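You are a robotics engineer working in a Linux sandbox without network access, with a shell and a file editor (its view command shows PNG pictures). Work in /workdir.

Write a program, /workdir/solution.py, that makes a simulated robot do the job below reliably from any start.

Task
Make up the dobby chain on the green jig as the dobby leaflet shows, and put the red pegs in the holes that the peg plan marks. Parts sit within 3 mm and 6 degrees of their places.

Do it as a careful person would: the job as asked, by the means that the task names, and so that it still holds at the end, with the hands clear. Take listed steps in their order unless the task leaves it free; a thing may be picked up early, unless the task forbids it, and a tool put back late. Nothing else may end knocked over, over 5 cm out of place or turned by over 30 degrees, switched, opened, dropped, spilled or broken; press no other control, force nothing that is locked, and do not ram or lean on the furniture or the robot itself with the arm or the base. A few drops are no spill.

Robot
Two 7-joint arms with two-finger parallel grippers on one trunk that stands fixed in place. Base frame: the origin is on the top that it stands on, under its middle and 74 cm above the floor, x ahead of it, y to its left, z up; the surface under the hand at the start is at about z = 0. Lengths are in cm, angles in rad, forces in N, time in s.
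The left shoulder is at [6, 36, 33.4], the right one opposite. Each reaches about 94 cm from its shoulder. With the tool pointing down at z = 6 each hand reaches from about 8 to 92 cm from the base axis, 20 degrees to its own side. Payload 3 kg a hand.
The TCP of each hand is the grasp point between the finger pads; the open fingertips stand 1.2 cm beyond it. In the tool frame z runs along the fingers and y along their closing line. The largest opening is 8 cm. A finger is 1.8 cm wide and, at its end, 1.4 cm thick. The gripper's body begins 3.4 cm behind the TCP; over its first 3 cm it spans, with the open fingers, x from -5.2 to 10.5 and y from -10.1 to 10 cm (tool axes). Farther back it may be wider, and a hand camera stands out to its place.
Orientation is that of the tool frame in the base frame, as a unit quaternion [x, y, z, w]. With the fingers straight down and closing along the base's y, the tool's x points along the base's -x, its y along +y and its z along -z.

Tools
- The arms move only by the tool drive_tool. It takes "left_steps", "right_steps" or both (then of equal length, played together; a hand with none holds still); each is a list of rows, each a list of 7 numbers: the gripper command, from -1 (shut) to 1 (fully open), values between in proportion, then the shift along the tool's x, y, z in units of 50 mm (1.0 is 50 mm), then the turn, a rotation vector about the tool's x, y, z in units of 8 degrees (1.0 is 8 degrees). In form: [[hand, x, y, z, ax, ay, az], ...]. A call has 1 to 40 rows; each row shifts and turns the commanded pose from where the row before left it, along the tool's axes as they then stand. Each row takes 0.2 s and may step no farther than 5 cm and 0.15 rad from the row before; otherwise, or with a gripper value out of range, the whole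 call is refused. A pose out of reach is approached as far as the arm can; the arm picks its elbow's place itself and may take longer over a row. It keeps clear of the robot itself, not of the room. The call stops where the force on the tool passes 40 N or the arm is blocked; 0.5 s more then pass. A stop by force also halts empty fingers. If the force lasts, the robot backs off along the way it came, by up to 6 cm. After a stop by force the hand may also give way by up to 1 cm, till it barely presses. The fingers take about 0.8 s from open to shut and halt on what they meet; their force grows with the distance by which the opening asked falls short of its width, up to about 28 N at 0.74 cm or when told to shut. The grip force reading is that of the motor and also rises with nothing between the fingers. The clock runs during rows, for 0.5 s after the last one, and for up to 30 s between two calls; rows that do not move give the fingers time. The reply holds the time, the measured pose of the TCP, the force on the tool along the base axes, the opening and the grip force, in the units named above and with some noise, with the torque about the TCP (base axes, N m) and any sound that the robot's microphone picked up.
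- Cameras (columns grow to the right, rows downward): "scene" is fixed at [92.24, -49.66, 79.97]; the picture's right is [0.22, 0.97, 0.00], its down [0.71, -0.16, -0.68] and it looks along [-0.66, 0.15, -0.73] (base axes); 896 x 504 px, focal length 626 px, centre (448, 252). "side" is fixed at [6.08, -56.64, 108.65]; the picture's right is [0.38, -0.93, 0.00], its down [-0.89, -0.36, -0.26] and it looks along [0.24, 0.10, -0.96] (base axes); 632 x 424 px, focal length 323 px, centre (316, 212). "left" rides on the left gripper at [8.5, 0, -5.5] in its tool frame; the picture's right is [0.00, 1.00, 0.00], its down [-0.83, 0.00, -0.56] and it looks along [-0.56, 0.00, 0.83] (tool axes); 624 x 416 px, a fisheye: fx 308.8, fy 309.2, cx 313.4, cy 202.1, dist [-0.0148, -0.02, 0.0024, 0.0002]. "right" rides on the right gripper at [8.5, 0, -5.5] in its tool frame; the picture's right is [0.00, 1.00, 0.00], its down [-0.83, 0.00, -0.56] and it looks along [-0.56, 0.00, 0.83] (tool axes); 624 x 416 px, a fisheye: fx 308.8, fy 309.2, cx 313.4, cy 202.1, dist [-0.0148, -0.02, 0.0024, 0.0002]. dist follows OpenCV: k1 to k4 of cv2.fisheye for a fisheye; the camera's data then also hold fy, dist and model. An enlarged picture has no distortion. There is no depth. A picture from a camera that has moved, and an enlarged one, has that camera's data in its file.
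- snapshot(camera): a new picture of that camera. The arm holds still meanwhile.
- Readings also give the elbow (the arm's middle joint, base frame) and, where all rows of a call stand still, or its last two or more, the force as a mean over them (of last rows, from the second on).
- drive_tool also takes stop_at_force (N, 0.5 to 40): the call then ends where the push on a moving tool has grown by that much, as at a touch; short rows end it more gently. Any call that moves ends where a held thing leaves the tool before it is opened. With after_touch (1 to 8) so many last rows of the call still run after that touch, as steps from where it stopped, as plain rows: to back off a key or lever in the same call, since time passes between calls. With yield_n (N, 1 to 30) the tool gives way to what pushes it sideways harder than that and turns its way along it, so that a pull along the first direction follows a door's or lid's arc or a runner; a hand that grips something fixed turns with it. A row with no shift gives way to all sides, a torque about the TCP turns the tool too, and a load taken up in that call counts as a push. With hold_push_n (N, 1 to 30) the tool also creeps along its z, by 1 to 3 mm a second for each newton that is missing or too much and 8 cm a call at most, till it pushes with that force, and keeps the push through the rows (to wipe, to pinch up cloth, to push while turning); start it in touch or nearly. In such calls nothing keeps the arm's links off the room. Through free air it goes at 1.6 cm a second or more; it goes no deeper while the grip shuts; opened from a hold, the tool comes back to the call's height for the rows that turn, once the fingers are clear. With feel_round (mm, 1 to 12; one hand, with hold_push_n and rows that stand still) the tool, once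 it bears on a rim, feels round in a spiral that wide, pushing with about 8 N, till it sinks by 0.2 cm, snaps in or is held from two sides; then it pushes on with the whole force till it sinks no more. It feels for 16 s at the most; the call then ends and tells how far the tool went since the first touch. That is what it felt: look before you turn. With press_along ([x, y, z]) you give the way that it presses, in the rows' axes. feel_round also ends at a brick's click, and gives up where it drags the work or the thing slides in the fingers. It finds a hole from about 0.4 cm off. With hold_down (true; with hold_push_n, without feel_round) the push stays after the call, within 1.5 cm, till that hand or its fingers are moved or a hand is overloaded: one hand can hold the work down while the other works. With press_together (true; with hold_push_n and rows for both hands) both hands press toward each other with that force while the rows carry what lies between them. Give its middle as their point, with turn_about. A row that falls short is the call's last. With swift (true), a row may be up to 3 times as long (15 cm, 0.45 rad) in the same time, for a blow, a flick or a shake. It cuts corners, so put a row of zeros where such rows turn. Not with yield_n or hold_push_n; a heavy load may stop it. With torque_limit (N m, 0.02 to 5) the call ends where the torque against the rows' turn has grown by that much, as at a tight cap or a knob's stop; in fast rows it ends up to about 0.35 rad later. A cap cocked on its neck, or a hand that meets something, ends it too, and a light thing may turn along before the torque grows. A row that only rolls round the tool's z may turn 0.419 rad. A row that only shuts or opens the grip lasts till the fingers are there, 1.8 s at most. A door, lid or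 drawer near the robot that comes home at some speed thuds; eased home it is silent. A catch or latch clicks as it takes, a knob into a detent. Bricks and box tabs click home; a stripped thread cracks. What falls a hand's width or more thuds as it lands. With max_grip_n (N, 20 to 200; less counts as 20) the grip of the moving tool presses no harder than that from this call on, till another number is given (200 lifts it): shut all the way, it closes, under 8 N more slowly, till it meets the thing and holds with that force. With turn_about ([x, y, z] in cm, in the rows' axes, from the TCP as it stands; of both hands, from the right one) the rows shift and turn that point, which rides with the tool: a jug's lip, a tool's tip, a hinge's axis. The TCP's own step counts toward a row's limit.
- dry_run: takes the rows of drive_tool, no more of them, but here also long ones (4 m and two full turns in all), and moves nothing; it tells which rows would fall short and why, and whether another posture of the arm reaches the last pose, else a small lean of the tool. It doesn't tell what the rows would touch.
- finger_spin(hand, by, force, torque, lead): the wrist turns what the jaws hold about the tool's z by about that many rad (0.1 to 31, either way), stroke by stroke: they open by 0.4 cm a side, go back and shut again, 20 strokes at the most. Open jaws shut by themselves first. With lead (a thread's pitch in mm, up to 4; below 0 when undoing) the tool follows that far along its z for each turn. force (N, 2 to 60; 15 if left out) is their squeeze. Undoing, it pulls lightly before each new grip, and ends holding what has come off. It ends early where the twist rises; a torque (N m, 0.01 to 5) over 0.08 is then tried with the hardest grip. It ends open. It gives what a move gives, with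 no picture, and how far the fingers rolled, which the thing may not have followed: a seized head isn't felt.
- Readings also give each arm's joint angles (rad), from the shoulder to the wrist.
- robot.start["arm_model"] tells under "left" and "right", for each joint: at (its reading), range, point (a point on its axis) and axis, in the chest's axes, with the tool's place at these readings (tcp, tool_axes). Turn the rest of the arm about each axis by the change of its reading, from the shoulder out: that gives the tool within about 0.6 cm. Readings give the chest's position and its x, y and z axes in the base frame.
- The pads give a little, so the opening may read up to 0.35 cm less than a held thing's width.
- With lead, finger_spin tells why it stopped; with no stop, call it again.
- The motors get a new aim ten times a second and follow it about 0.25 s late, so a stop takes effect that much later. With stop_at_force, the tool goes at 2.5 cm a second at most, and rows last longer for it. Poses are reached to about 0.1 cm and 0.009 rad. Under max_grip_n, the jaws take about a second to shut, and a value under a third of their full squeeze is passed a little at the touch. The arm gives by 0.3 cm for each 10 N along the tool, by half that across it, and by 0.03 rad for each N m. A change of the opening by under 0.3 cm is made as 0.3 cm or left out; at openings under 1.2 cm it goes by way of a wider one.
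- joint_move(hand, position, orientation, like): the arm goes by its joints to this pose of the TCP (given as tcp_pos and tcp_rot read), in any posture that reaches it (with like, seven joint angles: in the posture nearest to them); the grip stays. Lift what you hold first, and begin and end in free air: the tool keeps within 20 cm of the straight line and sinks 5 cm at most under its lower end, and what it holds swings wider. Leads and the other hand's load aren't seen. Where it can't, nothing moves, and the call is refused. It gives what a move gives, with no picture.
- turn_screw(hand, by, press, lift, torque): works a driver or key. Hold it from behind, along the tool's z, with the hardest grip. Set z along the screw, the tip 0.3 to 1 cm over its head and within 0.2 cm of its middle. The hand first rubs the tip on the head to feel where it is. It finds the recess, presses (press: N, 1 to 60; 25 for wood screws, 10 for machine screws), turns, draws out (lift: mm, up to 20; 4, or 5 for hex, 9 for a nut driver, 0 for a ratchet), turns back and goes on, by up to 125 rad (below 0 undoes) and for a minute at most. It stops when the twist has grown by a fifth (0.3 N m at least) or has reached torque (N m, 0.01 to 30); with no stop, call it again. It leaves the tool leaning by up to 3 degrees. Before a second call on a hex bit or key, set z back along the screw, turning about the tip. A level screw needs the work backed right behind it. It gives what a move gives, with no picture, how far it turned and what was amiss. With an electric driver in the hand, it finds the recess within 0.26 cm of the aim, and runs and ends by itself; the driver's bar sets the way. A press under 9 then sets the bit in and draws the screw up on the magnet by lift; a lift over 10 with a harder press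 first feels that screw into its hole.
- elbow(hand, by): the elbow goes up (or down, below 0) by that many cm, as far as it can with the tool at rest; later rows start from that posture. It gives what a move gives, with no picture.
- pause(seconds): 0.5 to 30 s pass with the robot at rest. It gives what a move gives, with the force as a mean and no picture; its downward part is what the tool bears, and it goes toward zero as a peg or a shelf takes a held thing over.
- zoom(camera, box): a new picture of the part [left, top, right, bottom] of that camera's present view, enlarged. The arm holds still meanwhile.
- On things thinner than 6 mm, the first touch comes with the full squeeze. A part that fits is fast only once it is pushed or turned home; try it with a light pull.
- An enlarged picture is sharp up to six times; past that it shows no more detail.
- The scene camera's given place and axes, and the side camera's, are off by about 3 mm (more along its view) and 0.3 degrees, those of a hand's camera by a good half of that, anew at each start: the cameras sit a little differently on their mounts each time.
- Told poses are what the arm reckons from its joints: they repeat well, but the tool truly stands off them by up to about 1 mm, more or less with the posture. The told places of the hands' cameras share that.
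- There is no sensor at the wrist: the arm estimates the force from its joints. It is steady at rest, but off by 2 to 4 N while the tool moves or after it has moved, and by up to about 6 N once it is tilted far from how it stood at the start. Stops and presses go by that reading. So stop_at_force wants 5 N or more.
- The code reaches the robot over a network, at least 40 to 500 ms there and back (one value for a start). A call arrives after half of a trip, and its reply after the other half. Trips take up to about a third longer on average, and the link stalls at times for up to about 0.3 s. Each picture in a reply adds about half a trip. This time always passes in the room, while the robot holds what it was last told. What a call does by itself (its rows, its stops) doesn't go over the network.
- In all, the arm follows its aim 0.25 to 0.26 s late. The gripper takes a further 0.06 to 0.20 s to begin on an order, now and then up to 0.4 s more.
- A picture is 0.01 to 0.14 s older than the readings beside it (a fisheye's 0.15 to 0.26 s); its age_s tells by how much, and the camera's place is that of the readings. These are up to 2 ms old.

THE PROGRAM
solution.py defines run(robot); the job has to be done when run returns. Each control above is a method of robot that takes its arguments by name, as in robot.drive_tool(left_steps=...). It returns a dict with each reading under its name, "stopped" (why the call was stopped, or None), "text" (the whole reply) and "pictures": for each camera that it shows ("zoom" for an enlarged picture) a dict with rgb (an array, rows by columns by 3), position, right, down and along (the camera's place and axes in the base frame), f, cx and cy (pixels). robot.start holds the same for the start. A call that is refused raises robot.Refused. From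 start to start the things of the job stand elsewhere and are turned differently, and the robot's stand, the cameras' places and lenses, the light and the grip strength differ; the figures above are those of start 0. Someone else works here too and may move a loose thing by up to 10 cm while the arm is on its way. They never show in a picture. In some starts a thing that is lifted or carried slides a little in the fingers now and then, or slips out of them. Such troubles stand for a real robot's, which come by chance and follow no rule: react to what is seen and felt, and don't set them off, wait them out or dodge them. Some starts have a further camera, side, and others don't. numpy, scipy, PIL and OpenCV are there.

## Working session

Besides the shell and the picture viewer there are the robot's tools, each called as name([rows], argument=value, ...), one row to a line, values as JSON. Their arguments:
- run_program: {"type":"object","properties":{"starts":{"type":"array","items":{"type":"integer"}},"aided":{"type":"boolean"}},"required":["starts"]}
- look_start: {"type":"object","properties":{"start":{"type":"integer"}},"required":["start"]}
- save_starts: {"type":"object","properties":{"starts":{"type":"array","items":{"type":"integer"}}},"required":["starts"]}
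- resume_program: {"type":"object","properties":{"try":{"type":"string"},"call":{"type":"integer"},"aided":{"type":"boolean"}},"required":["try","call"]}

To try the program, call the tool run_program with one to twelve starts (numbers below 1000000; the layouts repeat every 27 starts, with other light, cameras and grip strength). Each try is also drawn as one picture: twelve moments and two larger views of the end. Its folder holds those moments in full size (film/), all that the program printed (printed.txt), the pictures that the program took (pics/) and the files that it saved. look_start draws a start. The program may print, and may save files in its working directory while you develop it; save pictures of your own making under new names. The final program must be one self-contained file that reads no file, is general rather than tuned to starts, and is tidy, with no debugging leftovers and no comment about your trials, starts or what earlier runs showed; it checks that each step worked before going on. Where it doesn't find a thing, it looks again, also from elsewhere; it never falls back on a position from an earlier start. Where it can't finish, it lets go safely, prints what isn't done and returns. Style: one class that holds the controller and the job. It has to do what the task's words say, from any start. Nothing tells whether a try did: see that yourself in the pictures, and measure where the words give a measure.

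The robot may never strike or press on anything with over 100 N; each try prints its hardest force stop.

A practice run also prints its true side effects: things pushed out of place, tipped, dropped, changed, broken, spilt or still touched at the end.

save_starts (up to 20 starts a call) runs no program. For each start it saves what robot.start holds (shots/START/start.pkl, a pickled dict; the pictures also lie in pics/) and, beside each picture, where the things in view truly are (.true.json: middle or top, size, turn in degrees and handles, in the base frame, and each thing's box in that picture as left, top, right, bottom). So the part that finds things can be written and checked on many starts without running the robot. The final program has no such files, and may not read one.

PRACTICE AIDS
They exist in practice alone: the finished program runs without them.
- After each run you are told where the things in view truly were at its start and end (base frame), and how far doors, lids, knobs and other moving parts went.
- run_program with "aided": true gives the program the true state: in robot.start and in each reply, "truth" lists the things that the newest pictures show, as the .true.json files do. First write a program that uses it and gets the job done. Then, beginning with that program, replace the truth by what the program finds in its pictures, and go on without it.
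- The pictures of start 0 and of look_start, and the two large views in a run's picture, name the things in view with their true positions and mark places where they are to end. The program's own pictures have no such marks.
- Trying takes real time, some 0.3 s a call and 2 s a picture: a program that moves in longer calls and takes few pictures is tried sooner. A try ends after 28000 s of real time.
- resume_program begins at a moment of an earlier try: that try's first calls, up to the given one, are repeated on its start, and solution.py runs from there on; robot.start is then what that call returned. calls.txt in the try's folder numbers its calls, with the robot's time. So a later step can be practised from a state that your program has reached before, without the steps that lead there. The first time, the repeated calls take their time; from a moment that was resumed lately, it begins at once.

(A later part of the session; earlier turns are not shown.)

```bash
cd /workdir; wc -l src/*.py; cat src/10_head.py src/20_robot.py
```

```text
  109 src/10_head.py
  226 src/20_robot.py
  141 src/30_camera.py
  161 src/40_things.py
  309 src/50_finding.py
   76 src/55_handling.py
  176 src/60_motion.py
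  182 src/65_seeing.py
  172 src/70_planning.py
  250 src/80_job.py
 1802 total
"""Make up the dobby chain on the green jig and peg it as the peg plan shows.

Lengths are in cm and poses are 4x4 matrices in the base frame.
"""
from itertools import product
from types import SimpleNamespace as Record

import cv2
import numpy as np
from scipy import ndimage
from scipy.spatial import ConvexHull
from scipy.spatial.distance import cdist
from scipy.spatial.transform import Rotation


# ---------------------------------------------------------------- geometry

X, Y, Z = np.eye(3)


def shift(x=0.0, y=0.0, z=0.0):
    pose = np.eye(4)
    pose[:3, 3] = x, y, z
    return pose


def turn(axis, degrees):
    i, j = {"x": (1, 2), "y": (2, 0), "z": (0, 1)}[axis]
    pose = np.eye(4)
    pose[i, i] = pose[j, j] = np.cos(np.radians(degrees))
    pose[j, i] = np.sin(np.radians(degrees))
    pose[i, j] = -pose[j, i]
    return pose


def inverse(pose):
    return np.linalg.inv(pose)


def carry(pose, points):
    """Points of a frame, or of a stack of frames, in the parent frame."""
    return np.asarray(points) @ np.swapaxes(pose[..., :3, :3], -1, -2) + pose[..., None, :3, 3]


def unit(vectors):
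    return vectors / np.maximum(np.linalg.norm(vectors, axis=-1, keepdims=True), 1e-9)


def difference(start, goal):
    """Shift and rotation vector, in base axes, from one pose to another."""
    spin = goal[..., :3, :3] @ np.swapaxes(start[..., :3, :3], -1, -2)
    return goal[..., :3, 3] - start[..., :3, 3], Rotation.from_matrix(spin).as_rotvec()


def between(start, goal, count):
    """Evenly spaced poses from start to goal, both included."""
    way, spin = difference(start, goal)
    share = np.linspace(0, 1, count)[:, None]
    poses = np.tile(start, (count, 1, 1))
    poses[:, :3, 3] += share * way
    poses[:, :3, :3] = Rotation.from_rotvec(share * spin).as_matrix() @ start[:3, :3]
    return poses


def lattice(*axes):
    return np.array(list(product(*axes)), float)


def box(pose, half, rounding=0.0):
    return Record(pose=pose, half=np.array(half, float) - rounding, rounding=rounding)


def block(xs, ys, zs, rounding=0.0):
    """A box along the axes, given by its limits."""
    limits = np.array([xs, ys, zs], float)
    return box(shift(*limits.mean(1)), np.ptp(limits, axis=1) / 2, rounding)


def moved(pose, boxes):
    return [Record(pose=pose @ b.pose, half=b.half, rounding=b.rounding) for b in boxes]


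def box_distance(points, boxes, reach=np.inf):
    """Signed distance of each point to the nearest box; boxes beyond reach may be left out."""
    flat = points.reshape(-1, 3)
    low, high = flat.min(0), flat.max(0)
    nearest = np.full(len(flat), 1e3)
    for b in boxes:
        axes, centre = b.pose[:3, :3], b.pose[:3, 3]
        extent = np.abs(axes) @ b.half + b.rounding + reach
        if np.all(centre + extent > low) and np.all(centre - extent < high):
            over = np.abs((flat - centre) @ axes) - b.half
            outside = np.maximum(over, 0)
            distance = np.sqrt(np.einsum("ij,ij->i", outside, outside))
            inside = distance == 0
            distance[inside] = over[inside].max(1)
            np.minimum(nearest, distance - b.rounding, out=nearest)
    return nearest.reshape(points.shape[:-1])


def clearance(poses, balls, boxes):
    """For each pose of a body made of balls (x, y, z, radius), its least distance to the boxes."""
    return (box_distance(carry(poses, balls[:, :3]), boxes, 8.0) - balls[:, 3]).min(-1)


def balls_at(points, radius):
    return np.c_[points, np.full(len(points), radius)]


# ---------------------------------------------------------------- the robot

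HANDS = ("right", "left")
OTHER = {"right": "left", "left": "right"}
MIRROR = {"right": np.eye(4), "left": np.diag([1.0, -1, 1, 1])}
DOWN = np.diag([-1.0, 1, -1, 1])
ARM_BASE = shift(6, -36, 0.1)
# Modified Denavit-Hartenberg rows (a, d, alpha) of the right arm; the left is its mirror image.
DH = ((0, 33.3, 0), (0, 0, -90), (0, 31.6, 90), (8.25, 0, 90), (-8.25, 38.4, -90), (0, 0, 90),
      (8.8, 0, 90))
JOINT_FRAMES = [turn("x", alpha) @ shift(a, 0, d) for a, d, alpha in DH]
JOINT_SIGN = np.array([1, 1, 1, -1, 1, -1, 1.0])
JOINT_ZERO = np.array([0, 0, 0, 0, 0, np.pi, 0])
JOINT_RANGE = np.array([[-2.862, -1.727, -2.862, 0.105, -2.862, -0.575, -3.647],
                        [2.862, 1.727, 2.862, 3.036, 2.862, 3.124, 2.076]])
FLANGE_TO_TOOL = shift(z=20.7) @ turn("z", 180)
PARKED = np.array([-1.5, -0.4, 0, 2.4, 0, 1.1, -1.5])
CAMERA_TILT = 34.2
CAMERA_MOUNT = shift(8.5, 0, -5.5) @ turn("y", -CAMERA_TILT) @ turn("z", 90)
FINGER_TIP = 1.2

# The arm's links as balls: link, centre in that link's frame, radius.
ARM_BALLS = np.array([
    (0, 0, 0, 3, 7.3), (0, 0, 0, 9, 6.2), (0, -6, 0, 4, 8.0), (0, -12, 0, 3, 7.0),
    (1, 0, 0, -17, 5.7), (1, 0, -1, -12, 5.7), (1, 0, -4, -6, 5.3), (1, 0, -7.5, 0, 5.7),
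    (1, 0, -3, 0, 5.7), (2, 0, 0, 3, 5.7), (2, 0, 0, 7.5, 5.7), (2, 0, -6, 4, 5.3),
    (2, 0, -12, 1, 5.7), (2, 0, -17, 0, 5.7), (3, 0, 0, -10, 5.7), (3, 2, 1, -6, 5.5),
    (3, 8.25, 6, 0, 5.5), (3, 8.25, 2, 0, 5.5), (3, 5, 4, -3, 5.3), (4, 0, 0, 2, 5.5),
    (4, 0, 0, 6, 5.5), (4, -4, 3, 4, 5.3), (4, -8.25, 9.5, 0, 5.7), (4, -7, 6, 1, 5.5),
    (5, 0, 0, -22, 5.7), (5, 0, 3, -18, 5.0), (5, 0, 7, -14, 3.8), (5, 0, 8.5, -10, 3.5),
    (5, 0, 9, -6, 3.8), (5, 0, 8, 0, 5.0), (5, 0, 5, 0, 5.0), (6, 0, 0, 1, 4.8),
    (6, 4.5, 0, 1, 5.0), (6, 8.8, 4, 0, 5.2), (6, 8.8, -1, 0, 4.6)])
ARM_LINK, ARM_RADIUS = ARM_BALLS[:, 0].astype(int), ARM_BALLS[:, 4]
SHOULDER = (ARM_LINK == 1) & (ARM_BALLS[:, 3] > -10)
# The gripper's body, wrist and camera in the tool frame.
PALM_BALLS = np.vstack([
    balls_at(lattice((-1, 1), np.linspace(-9.2, 9.2, 15), (-4.4,)), 1.05),
    balls_at(lattice((0,), np.linspace(-8.2, 8.2, 9), (-6.5, -9.5)), 2.25),
    balls_at(lattice((-4.4,), (-0.8, 0.8), (-5.3, -7.5)), 1.0),
    [(0, 0, -13, 4.6), (0, 0, -17, 4.6), (0, 6, -13.5, 3.2), (0, -6, -13.5, 3.2),
     (9.3, 0, -6.6, 2.4), (6.3, 0, -8, 1.3), (3.5, 0, -9.3, 1.6)]])
# The whole hand in few balls, for long moves.
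COARSE_HAND = np.vstack([
    balls_at(lattice((0,), (-7.5, -2.5, 2.5, 7.5), (-6.3, -11.5)), 3.7),
    balls_at(lattice((0,), (-4.5, 0, 4.5), (-1.0,)), 2.6),
    [(0, 0, -16, 4.8), (9.3, 0, -6.6, 2.4), (5, 0, -8.6, 2.0), (-3.8, 0, -6.4, 2.6)]])
# The table, the camera mast between the arms and the arms' own feet.
FIXTURES = [
    block((-60, 130), (-200, 200), (-30, 0)),
    *(box(turn("z", yaw), (5.2, 2.2, 5.5)) for yaw in range(0, 180, 45)),
    block((-3, 3), (-3, 3), (0, 9)), block((-10, 7.5), (-3, 3), (8.8, 12)),
    box(shift(-6.6, 0, 40) @ turn("y", -12.4), (2.6, 2.6, 34), 2.0),
    block((-22, -4), (-10, 10), (60, 80)),
    block((-10, 4.5), (26.3, 45.7), (-1, 2.5)), block((-10, 4.5), (-45.7, -26.3), (-1, 2.5)),
    block((-12, 13.3), (28.7, 43.3), (-8, 12), 7.2), block((-12, 13.3), (-43.3, -28.7), (-8, 12), 7.2)]
# Long moves keep over the things on the table and away from the furniture round it.
AIRWAY = [block((-60, 130), (-200, 200), (-30, 6)), block((-90, -26), (-200, 200), (0, 150)),
          block((73, 130), (-200, 200), (0, 150))]


def card_zone(first, last):
    """The space at the back of the table, between two values of y, where cards may lean."""
    return box(shift(45, (first + last) / 2) @ turn("y", 22) @ shift(15, 0, 15), (15, (last - first) / 2, 18))


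def neighbours(y):
    """The space that other work may take up on both sides of a jig at this y."""
    return [card_zone(-200, y - 58), card_zone(y + 52, 200),
            block((-12, 75), (-200, y - 66), (0, 18)), block((-12, 75), (y + 62, 200), (0, 18))]


def finger_balls(opening):
    """Points all over the two fingers at this opening."""
    x, depth, z, side = lattice(np.linspace(-0.9, 0.9, 4), (0, 0.5, 1),
                                np.linspace(FINGER_TIP, -3.4, 8), (-1, 1)).T
    thickness = np.interp(FINGER_TIP - z, (1.8, 2.5, 3.6, 4.6), (1.45, 1.6, 2.3, 2.65))
    return balls_at(np.c_[x, side * (opening / 2 + depth * thickness), z], 0.0)


def hand_balls(opening):
    return np.vstack([PALM_BALLS + (0, 0, 0, 0.3), finger_balls(opening)])


def hand_boxes(opening):
    """A hand as boxes in its tool frame, the fingers first."""
    fingers = [block((-0.9, 0.9), sorted((side * opening / 2, side * (opening / 2 + thick))), span)
               for side in (-1, 1) for thick, span in ((1.55, (-1.2, FINGER_TIP)), (2.7, (-3.4, -1.2)))]
    return fingers + [block((-2.2, 2.2), (-10.3, 10.3), (-12, -3.4)), block((-5.4, 0), (-1.8, 1.8), (-8.5, -4.3)),
                      block((2, 11.7), (-2.4, 2.4), (-11, -4.2), 1.5), block((-4.6, 4.6), (-9, 9), (-22, -10), 3)]


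def about_z(angles):
    poses = np.tile(np.eye(4), (len(angles), 1, 1))
    poses[:, 0, 0] = poses[:, 1, 1] = np.cos(angles)
    poses[:, 1, 0] = np.sin(angles)
    poses[:, 0, 1] = -poses[:, 1, 0]
    return poses


def link_frames(hand, postures):
    """Frames of links 0 to 7 and of the tool, for each row of joint readings."""
    angles = np.atleast_2d(postures) * JOINT_SIGN + JOINT_ZERO
    frames = [np.tile(MIRROR[hand] @ ARM_BASE, (len(angles), 1, 1))]
    for joint, fixed in enumerate(JOINT_FRAMES):
        frames.append(frames[-1] @ fixed @ about_z(angles[:, joint]))
    frames.append(frames[-1] @ FLANGE_TO_TOOL @ MIRROR[hand])
    return np.stack(frames, 1)


def arm_points(frames):
    frames = frames[:, ARM_LINK]
    return np.einsum("nbij,bj->nbi", frames[..., :3, :3], ARM_BALLS[:, 1:4]) + frames[..., :3, 3]


def whole_arm(hand, posture, balls=COARSE_HAND):
    """An arm with its hand as balls in the base frame."""
    frames = link_frames(hand, posture)
    points = np.vstack([arm_points(frames)[0], carry(frames[0, 8], balls[:, :3])])
    return np.c_[points, np.r_[ARM_RADIUS, balls[:, 3]]]


def ball_gap(points, radii, balls):
    """For each set of balls in a stack, the least gap to a set of fixed balls."""
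    gaps = cdist(points.reshape(-1, 3), balls[:, :3]) - balls[:, 3]
    return (gaps.min(1).reshape(points.shape[:2]) - radii).min(1)


def limit_margin(postures):
    return np.minimum(postures - JOINT_RANGE[0], JOINT_RANGE[1] - postures).min(-1)


def postures_for(hand, tool, samples=60):
    """Joint readings that give this tool pose, in closed form for sampled wrist rolls."""
    flange = inverse(ARM_BASE) @ MIRROR[hand] @ tool @ MIRROR[hand] @ inverse(FLANGE_TO_TOOL)
    q7 = np.linspace(*JOINT_RANGE[:, 6], samples)
    wrist = flange @ about_z(-q7) @ inverse(JOINT_FRAMES[6])
    shoulder = (inverse(wrist) @ [0, 0, 33.3, 1])[:, :3]
    upper, lower = np.hypot(31.6, 8.25), np.hypot(38.4, 8.25)
    found = []
    with np.errstate(invalid="ignore"):
        elbow = np.arccos((upper ** 2 + lower ** 2 - (shoulder ** 2).sum(1)) / (2 * upper * lower))
        q4 = elbow - np.pi - np.arctan2(8.25, 31.6) - np.arctan2(8.25, 38.4)
        across = 8.25 - 8.25 * np.cos(q4) - 31.6 * np.sin(q4)
        along = 8.25 * np.sin(q4) - 31.6 * np.cos(q4) - 38.4
        spread = np.arccos(along / np.hypot(shoulder[:, 0], shoulder[:, 1]))
        for wrist_side in (1, -1):
            q6 = np.arctan2(shoulder[:, 0], shoulder[:, 1]) + wrist_side * spread
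            sixth = JOINT_FRAMES[5] @ about_z(q6)
            seen = np.einsum("nij,nj->ni", sixth[:, :3, :3], shoulder)
            q5 = np.arctan2(0, across) - np.arctan2(seen[:, 1], seen[:, 0])
            forearm = JOINT_FRAMES[3] @ about_z(q4) @ JOINT_FRAMES[4] @ about_z(q5) @ sixth
            third = wrist[:, :3, :3] @ np.swapaxes(forearm[:, :3, :3], 1, 2)
            for side in (1, -1):
                q1 = np.arctan2(side * third[:, 1, 2], side * third[:, 0, 2])
                q2 = side * np.arccos(np.clip(third[:, 2, 2], -1, 1))
                q3 = np.arctan2(side * third[:, 2, 1], -side * third[:, 2, 0])
                postures = (np.c_[q1, q2, q3, q4, q5, q6, q7] - JOINT_ZERO) * JOINT_SIGN
                postures[:, :6] = (postures[:, :6] + np.pi) % (2 * np.pi) - np.pi
                found.append(postures[limit_margin(postures) > 0.05])
    found = np.concatenate(found)
    found = found[np.argsort(awkwardness(found))]
    if len(found) > 1:
        # With the forearm square to the tool the roll samples skip the upright postures.
        middles = (found[0] + found[1:6]) / 2
        middles = middles[np.abs(middles - found[0]).max(1) < 1.1]
        found = np.vstack([found, follow(hand, middles, tool)])
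    return found[np.isfinite(found[:, 0])]


def follow(hand, postures, tool):
    """Where the least joint motion takes these postures on the way to a nearby tool pose.

    A posture that can't get there comes back as NaN.
    """
    postures = np.array(postures, ndmin=2)
    if not len(postures):
        return postures
    goal = MIRROR[hand] @ tool @ MIRROR[hand]
    for _ in range(30):
        frames = link_frames("right", postures)
        way, spin = difference(frames[:, 8], goal)
        error = np.c_[way, 30 * spin]
        size = np.linalg.norm(error, axis=1, keepdims=True)
        if size.max() < 0.05:
            break
        axes = frames[:, 1:8, :3, 2] * JOINT_SIGN[:, None]
        levers = frames[:, 8:, :3, 3] - frames[:, 1:8, :3, 3]
        rates = np.concatenate([np.cross(axes, levers), 30 * axes], 2)
        step = error * np.minimum(1, 2.5 / np.maximum(size, 1e-9))
        damped = np.swapaxes(rates, 1, 2) @ rates + 2.0 * np.eye(6)
        postures += (rates @ np.linalg.solve(damped, step[..., None]))[..., 0]
    postures[(size[:, 0] > 0.1) | (limit_margin(postures) < 0.04)] = np.nan
    return postures


def column_clearance(tools, opening):
    """Room left between a hand and the arms' upright columns, less what its controller keeps."""
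    guards = np.array([(0, opening / 2 + 0.9, 0.4, 11.6), (0, 8, -4.9, 12.7), (8.9, 0.4, -7, 12.3),
                       (-5.9, 1.8, -4.1, 9.6)])
    guards = np.vstack([guards, guards * (1, -1, 1, 1)])
    x, y, z = np.moveaxis(carry(tools, guards[:, :3]), -1, 0)
    distance = np.linalg.norm([x - ARM_BASE[0, 3], np.abs(y) + ARM_BASE[1, 3], np.maximum(z - 30, 0)], axis=0)
    return (distance - guards[:, 3]).min(-1) - 0.3


def self_clearance(frames, arm, palm):
    """Room left between an arm's far and near links, less what its controller keeps."""
    def gap(points, radii, chosen):
        distance = np.linalg.norm(points[:, :, None] - arm[:, None, chosen], axis=-1)
        return (distance - radii[:, None] - ARM_RADIUS[chosen]).min((1, 2))

    wrist = ARM_LINK >= 5
    low_palm = COARSE_HAND[:, 2] > -10
    return np.min([gap(arm[:, wrist], ARM_RADIUS[wrist], ARM_LINK <= 2) - 2.0,
                   gap(palm, COARSE_HAND[:, 3], SHOULDER | (ARM_LINK == 2)) - 4.0,
                   gap(palm[:, low_palm], COARSE_HAND[low_palm, 3], np.isin(ARM_LINK, (3, 4, 5)))], 0)


def awkwardness(postures):
    """A cost that prefers an upright arm with a straight wrist, away from the joint limits."""
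    q = np.atleast_2d(postures)
    return (0.5 * q[:, 2] ** 2 + 0.3 * q[:, 4] ** 2 + 0.1 * q[:, 0] ** 2 + 0.05 * (q[:, 6] + 0.8) ** 2
            + 12 * np.maximum(0, 0.3 - limit_margin(q)) + 3 * np.maximum(0, 0.8 - q[:, 3])
            + 4 * np.maximum(0, 0.1 - q[:, 5]))
```

```bash
cd /workdir; cat src/40_things.py src/55_handling.py
```

```text
# ---------------------------------------------------------------- the things of the job

def ring(radius, z, x=0.0, y=0.0, count=24):
    angles = np.linspace(0, 2 * np.pi, count, endpoint=False)
    return np.c_[x + radius * np.cos(angles), y + radius * np.sin(angles), np.full(count, z)]


def piece(colour, spacing, *corners, normal=None):
    """A convex piece of a model; a flat one has a normal and shows only from that side."""
    return Record(colour=colour, spacing=spacing, corners=np.vstack(corners), normal=normal)


def link_rim(z, inset=0.0):
    return np.vstack([ring(0.43 - inset, z, x, y, 16) for x in (-1.59, 1.59) for y in (-0.16, 0.16)])


LAG_HALF = np.array([10.8, 1.3, 0.9])
PEG_HOLES = np.array([7.0, 4.2, 1.4, -1.4, -4.2, -7.0])
PIN_HOLES = lattice((-9.6, 9.6), (-0.7, 0.7))
LAG_HOLES = ([piece("dark", 0.17, ring(0.38, 0.9, x), normal=Z) for x in PEG_HOLES]
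             + [piece("dark", 0.15, ring(0.225, 0.9, x, y), normal=Z) for x, y in PIN_HOLES])
LAG_TOP = [piece("wood", 0.3, lattice((-1, 1), (-1, 1), (1,)) * LAG_HALF, normal=Z)] + LAG_HOLES
# Each part has its origin in its middle and z up as it sits in the chain; long parts lie along x.
MODELS = {
    "lag": [piece("wood", 0.6, lattice((-1, 1), (-1, 1), (-1, 1)) * LAG_HALF)] + LAG_HOLES,
    "link": [piece("brass", 0.2, link_rim(0.2), link_rim(1.07), link_rim(1.11, 0.04)),
             piece("brass", 0.2, link_rim(1.11, 0.02), normal=Z), piece("brass", 0.2, link_rim(0.2), normal=-Z)]
            + [piece("brass", 0.2, lattice((-1.9, 1.9), (0.59 * side,), (0.2, 1.1)), normal=side * Y) for side in (-1, 1)]
            + [piece("warm", 0.2, ring(0.185, 0.2, x, 0, 12), ring(0.185, -0.95, x, 0, 12),
                     ring(0.09, -1.1, x, 0, 12)) for x in (-1.5, 1.5)],
    "peg": [piece("red", 0.12, ring(0.6, -0.4), ring(0.6, 1.66), ring(0.55, 1.76), ring(0.44, 1.8)),
            piece("wood", 0.12, ring(0.35, -0.4), ring(0.35, -1.62), ring(0.2, -1.8))],
    "jig": [piece("green", 1.5, lattice((-11.1, 9.4), (-12.2, 12.2), (0, 1.8))),
            piece("pale", 0.4, lattice((-10.9, -9.05), (-10, 10), (1.8,)), normal=Z)],
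    "rack": [piece("brown", 0.8, lattice((-10.5, 10.5), (-3.95, 3.95), (0, 2.3)))]}
# A card's origin is under the middle of its lower edge; x runs back and the face leans that way.
CARD_FACE = shift(z=0.3) @ turn("y", -60)
CARD_SIZES = {"leaflet": (29.7, 42.0), "plan": (20.4, 19.4)}
MODELS.update({name: [piece("pale", 0.8, carry(CARD_FACE, lattice((0, high), (-wide / 2, wide / 2), (0, -0.1))))]
               for name, (high, wide) in CARD_SIZES.items()})
# The marks of the peg plan: rows from the numbers upward, columns 1 to 6.
PLAN_MARKS = carry(CARD_FACE, lattice(4.8 + 3.47 * np.arange(4), 2.76 * (2.5 - np.arange(6)), (0,)))
# The finger pads of the open hand as its camera sees them, traced on the planes of their faces.
PAD_OUTLINE = np.array([(-0.86, -0.61), (0.79, -1.48), (2.31, -1.48), (2.31, -0.31), (0.74, 1.04),
                        (-0.31, 1.07), (-0.79, 0.79), (-0.89, 0.24)])
PADS = [piece("dark", 0.15, np.insert(PAD_OUTLINE, 1, side * 4.0, 1)) for side in (-1, 1)]

SLOTS = np.array([-6.6, -2.2, 2.2, 6.6])
BODIES = {
    "lag": [box(np.eye(4), LAG_HALF, 0.4)],
    "link": [block((-2, 2), (-0.6, 0.6), (0.2, 1.1), 0.2), block((-1.75, 1.75), (-0.3, 0.3), (-1.1, 0.6), 0.2)],
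    "peg": [block((-0.6, 0.6), (-0.6, 0.6), (-1.9, 2.0), 0.58)],
    "jig": [block((-11.1, 9.4), (-12.2, 12.2), (-1, 1.8)), block((-1.1, 1.1), (-14.2, 14.2), (-1, 0.3)),
            block((-0.5, 0.5), (-13.7, 13.7), (-1, 0.7)),
            block((-8.6, 8.6), (10.9, 12.2), (0, 2.8)), block((-8.6, 8.6), (-12.2, -10.9), (0, 2.8))]
           + [block((x - 0.85, x + 0.85), (y - 1.2, y + 1.2), (0, 2.6))
              for x in (-8.5, -4.4, 0, 4.4, 8.5) for y in (-9.2, 9.2)],
    "rack": [block((-10.6, 10.6), (-4.05, 4.05), (-1, 2.35))]}
BODIES.update({name: moved(CARD_FACE, [block((-1, high), (-wide / 2, wide / 2), (-3, 0.05))])
               + [block((1, high * 0.6), (-wide / 2, wide / 2), (-1, 1.5))]
               for name, (high, wide) in CARD_SIZES.items()})

# The ways a part may rest, by the height of its coloured body over the ground: that body's
# footprint and the poses that go with it. A pose that reaches below the ground needs a hole.
RESTS = {
    "lag": [(1.8, (21.6, 2.6), [shift(z=0.9), shift(z=0.9) @ turn("x", 180)]
             + [shift(z=1.3) @ turn("x", roll) for roll in (90, -90)])],
    "link": [(1.75, (4.0, 1.2), [shift(z=1.1)]),
             (0.55, (4.0, 1.1), [shift(z=-0.2), shift(z=1.1) @ turn("x", 180)]
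              + [turn("z", yaw) @ shift(0, 0.65, 0.59) @ turn("x", 90) for yaw in (0, 180)])],
    "peg": [(2.0, (1.2, 1.2), [shift(z=1.8), shift(z=0.4)]),
            (0.6, (2.2, 1.2), [turn("z", yaw) @ shift(-0.7, 0, 0.6) @ turn("y", 90) for yaw in (0, 180)])]}
KINDS = ("lag", "link", "peg")
COLOURS = {"lag": "wood", "link": "brass", "peg": "red"}
# Turns that leave a part as it was.
SPINS = {kind: np.array([turn("z", yaw) for yaw in range(0, 360, step)])
         for kind, step in zip(KINDS, (180, 180, 15))}
# Moves after which a part looks much as before.
LINK_FLIP = shift(z=1.3) @ turn("x", 180)
LOOK_ALIKES = {"lag": [shift(1.4 * n) for n in range(-6, 7) if n], "link": [LINK_FLIP], "peg": []}
PART_BALLS = {"lag": balls_at(lattice(np.linspace(-10, 10, 11), (0,), (0,)), 1.6),
              "link": balls_at(lattice((-1.3, 0, 1.3), (0,), (-0.4, 0.5)), 0.8),
              "peg": balls_at(lattice((0,), (0,), (-1.2, 0, 1.2)), 0.7)}
# How far a part goes down from where it first meets its slot or holes.
SEAT_DEPTH = {"lag": 0.75, "link": 1.3, "peg": 1.4}


def lowest(kind, pose):
    return min(carry(pose, part.corners)[:, 2].min() for part in MODELS[kind])


def grasp_table(kind, *families):
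    """Tool poses in a part's frame, without those that only differ by a spin of the part.

    A family gives points, the closing line, the way down, how far the fingers reach down past
    the point, the width held, a penalty and the pitches of the tool about the closing line.
    """
    table = []
    for points, closing, down, reach, width, penalty, pitches in families:
        for number, pitch, side in product(range(len(points)), pitches, (1, -1)):
            attitude = np.eye(4)
            attitude[:3, :3] = np.c_[np.cross(closing, down) * side, np.multiply(closing, side), down]
            corner = 0.9 * np.abs(turn("y", pitch)[2, :3]).sum()
            pose = (shift(*points[number]) @ attitude @ shift(z=reach - corner) @ turn("y", pitch)
                    @ shift(z=0.9 - FINGER_TIP))
            if all(np.abs(SPINS[kind] @ known.pose - pose).max((1, 2)).min() > 1e-6 for known in table):
                table.append(Record(pose=pose, width=width, penalty=penalty + 0.6 * number + (pitch / 32) ** 2))
    return sorted(table, key=lambda grasp: grasp.penalty)


GRASPS = {
    "lag": grasp_table(
        "lag",
        (lattice((0, 3, 6, 8), (0,), (0.9,)), Y, -Z, 0.8, 2.6, 0, (0, -15, 15, 30)),
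        (lattice((3, 6), (0,), (0,)), Y, Z, 0.4, 2.6, 2, (0, 20)),
        (lattice((3, 6), (0,), (0,)), Z, Y, 0.2, 1.8, 2, (0, 20))),
    "link": grasp_table(
        "link",
        (lattice((0, 0.5, 1.05), (0,), (1.1,)), Y, -Z, 0.72, 1.15, 0, (0, -15, 15, 30, 44)),
        (lattice((1.05, 0), (0,), (1.1,)), Y, Z, -0.15, 1.15, 2.5, (0, -15, 20, 40)),
        (lattice((1.05, 1.7), (0,), (1.1,)), Y, Z, -0.42, 1.15, 5, (0,)),
        (lattice((2,), (0,), (0.68,)), Y, -X, 0.85, 1.15, 3, (0,)),
        (lattice((0,), (0, 0.5), (1.1,)), X, -Z, 0.72, 4.0, 2, (0, -15, 15, 30, 44)),
        (lattice((0,), (0, 0.5), (1.1,)), X, Z, -0.15, 4.0, 1.5, (0, -15, 20, 40)),
        (lattice((0,), (0,), (0.68, 0.2, 1.15)), X, Y, 0.43, 4.0, 1.5, (0, -15, 20, 40)),
        (lattice((0,), (0,), (0.68,)), Z, Y, 0.43, 0.85, 2, (0, -15, 20))),
    "peg": grasp_table(
        "peg",
        (lattice((0,), (0,), (1.8,)), Y, -Z, 1.5, 1.2, 0, (0, -20, -30, 15, 30, 42, 49, 54)),
        (lattice((0,), (0,), (1.8,)), Y, -Z, 0.9, 1.2, 1.5, (0, 20, 40)),
        (lattice((0,), (0,), (1.1,)), Y, X, 0.46, 1.2, 0.5, (38, 46, 54)),
        (lattice((0,), (0,), (-0.3,)), Y, X, 0.46, 1.2, 2, (0, -15, 20, 40, 50)),
        (lattice((0,), (0,), (-1.6,)), Y, X, 0.46, 0.7, 6, (0, -15, -20, 40)),
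        (lattice((0,), (0,), (0,)), Z, X, 0.46, 3.6, 3.5, (0, 20, 40, 50)))}


def chain_places(jig, marks):
    """Where the parts belong, each with the slots and spots of the holes that take it."""
    slots = [jig @ shift(x, 0, 2.7) @ turn("z", 90) for x in SLOTS]
    places = [("lag", slot, []) for slot in slots]
    for end, row in product((9.6, -9.6), range(3)):
        places.append(("link", jig @ shift(SLOTS[row] + 2.2, end, 3.4),
                       [(slots[row], (end, -0.7, 0.9)), (slots[row + 1], (end, 0.7, 0.9))]))
    for row, column in np.argwhere(marks):
        places.append(("peg", jig @ shift(SLOTS[row], PEG_HOLES[column], 4.0),
                       [(slots[row], (PEG_HOLES[column], 0, 0.9))]))
    return [Record(kind=kind, pose=pose, holes=holes) for kind, pose, holes in places]


def aligned(kind, pose, like):
    """The pose of a part, spun so as to be as near to another as it can."""
    spun = pose @ SPINS[kind]
    return spun[np.argmax((spun[:, :3, :3] * like[:3, :3]).sum((1, 2)))]


def sits_in(place, pose):
    way, spin = difference(place.pose, aligned(place.kind, pose, place.pose))
    askew = np.linalg.norm(spin[:2] if place.kind == "peg" else spin)
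    return np.hypot(*way[:2]) < 0.6 and abs(way[2]) < 0.4 * SEAT_DEPTH[place.kind] and askew < (0.04 if place.kind == "lag" else 0.2)


# ---------------------------------------------------------------- holding parts

SLACK = 0.3
HOVER_HEIGHT = 8.6
STAND_OFF = 11.0
# What may follow a pick, the best first: seat the part, pass it to the other hand, or rest it on the table.
WAYS = ("seat", "pass", "rest")
# Ever freer departures from a listed grasp: roll, twist and pitch in degrees, and a lift.
WRIGGLES = (np.zeros((1, 4)), lattice((0, -7, 7, -13, 13), (0,), (0,), (0,)),
            lattice((0, -7, 7), (0, -10, 10, -20, 20), (0, -2, 2), (0, 0.2)))


def laden(kind, grasp):
    """The hand with a part in it, as balls in the tool frame."""
    balls = PART_BALLS[kind]
    return np.vstack([COARSE_HAND, np.c_[carry(inverse(grasp.pose), balls[:, :3]), balls[:, 3]]])


def tool_options(kind, grasp, poses, boxes, rise, wriggle=(0, 0, 0, 0)):
    """The tool poses that hold a part in one of these poses with the hand clear of the boxes.

    The hand has to be clear when raised by rise. With a wriggle it comes a little askew, and the
    part rights itself between the pads. Each option has a cost and the room at its sides.
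    """
    roll, twist, pitch, lift = np.multiply(wriggle, (1, grasp.width < 1.5, 1, 1))
    skew = shift(z=0.9) @ turn("x", roll) @ turn("z", twist) @ shift(z=-0.9)
    tools = (poses[:, None] @ SPINS[kind] @ grasp.pose @ turn("y", pitch) @ skew).reshape(-1, 4, 4)
    tools[:, 2, 3] += lift + abs(np.radians(roll)) * min(grasp.width / 2 + 1.6, 2.0) * (kind != "lag")
    opening = grasp.width + SLACK + 1.8 * abs(np.radians(twist))
    numbers = np.flatnonzero((tools[:, 2, 2] < -0.5) & (column_clearance(tools, opening + 1) > 0))
    if not len(numbers):
        return []
    balls = hand_balls(opening)
    numbers = numbers[clearance(shift(z=rise) @ tools[numbers], balls, boxes) > 0]
    if not len(numbers):
        return []
    gaps = np.minimum(clearance(shift(z=0.7) @ tools[numbers], balls, boxes), 1.0)
    askew = 0.3 * abs(roll) + 0.15 * abs(twist) + 8 * lift
    return [Record(tool=tools[n], number=n // len(SPINS[kind]), grasp=grasp, skew=skew, opening=opening, gap=gap,
                   cost=8 * max(0.7 - gap, 0) ** 2 + 1.5 * (1 + tools[n, 2, 2]) + askew)
            for n, gap in zip(numbers, gaps)]


def reach_cost(hand, tool):
    """A guess at how hard a tool pose is for an arm."""
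    outward = tool[:2, 3] - (MIRROR[hand] @ ARM_BASE)[:2, 3]
    wrist = np.linalg.norm(outward - 20 * tool[:2, 2])
    return 0.08 * (max(36 - wrist, 0) + max(wrist - 64, 0)) + 0.3 * (1 + unit(outward) @ tool[:2, 0])


def second_grasps(kind, held, grasp):
    """Tool poses in the part's frame at which another hand can take a held part in this grasp."""
    tools = SPINS[kind] @ grasp.pose
    tools = tools[tools[:, :3, 2] @ held.pose[:3, 2] < 0.6]
    if not len(tools):
        return tools
    relative = inverse(held.pose) @ tools
    balls = np.vstack([hand_balls(grasp.width + 1.2), finger_balls(grasp.width)])
    boxes = hand_boxes(held.width + 1.0) + hand_boxes(held.width)[:4]
    gaps = np.min([clearance(path, balls, boxes) for back in (0, 2.5, 6)
                   for path in (relative @ shift(z=-back), shift(z=back) @ relative)], 0)
    return tools[[n for n in np.argsort(-gaps)[:2] if gaps[n] > 0.15]]


def meeting_poses(giver, held, taken, spots):
    """Poses of a part in the air for a hand-over, those that suit both arms best first."""
    poses = np.tile(np.eye(4), (600, 1, 1))
    poses[:, :3, :3] = Rotation.random(600, random_state=0).as_matrix()
    merit = 0
    for hand, grasp in ((giver, held), (OTHER[giver], taken)):
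        tools = MIRROR[hand] @ poses @ grasp
        merit = merit + tools[:, :3, 2] @ (0.1, 0.8, -0.6) + 0.15 * tools[:, 2, 0]
    return [shift(*spot) @ poses[n] for first in (0, 8, 16) for spot in spots
            for n in np.argsort(-merit)[first:first + 8]]
```

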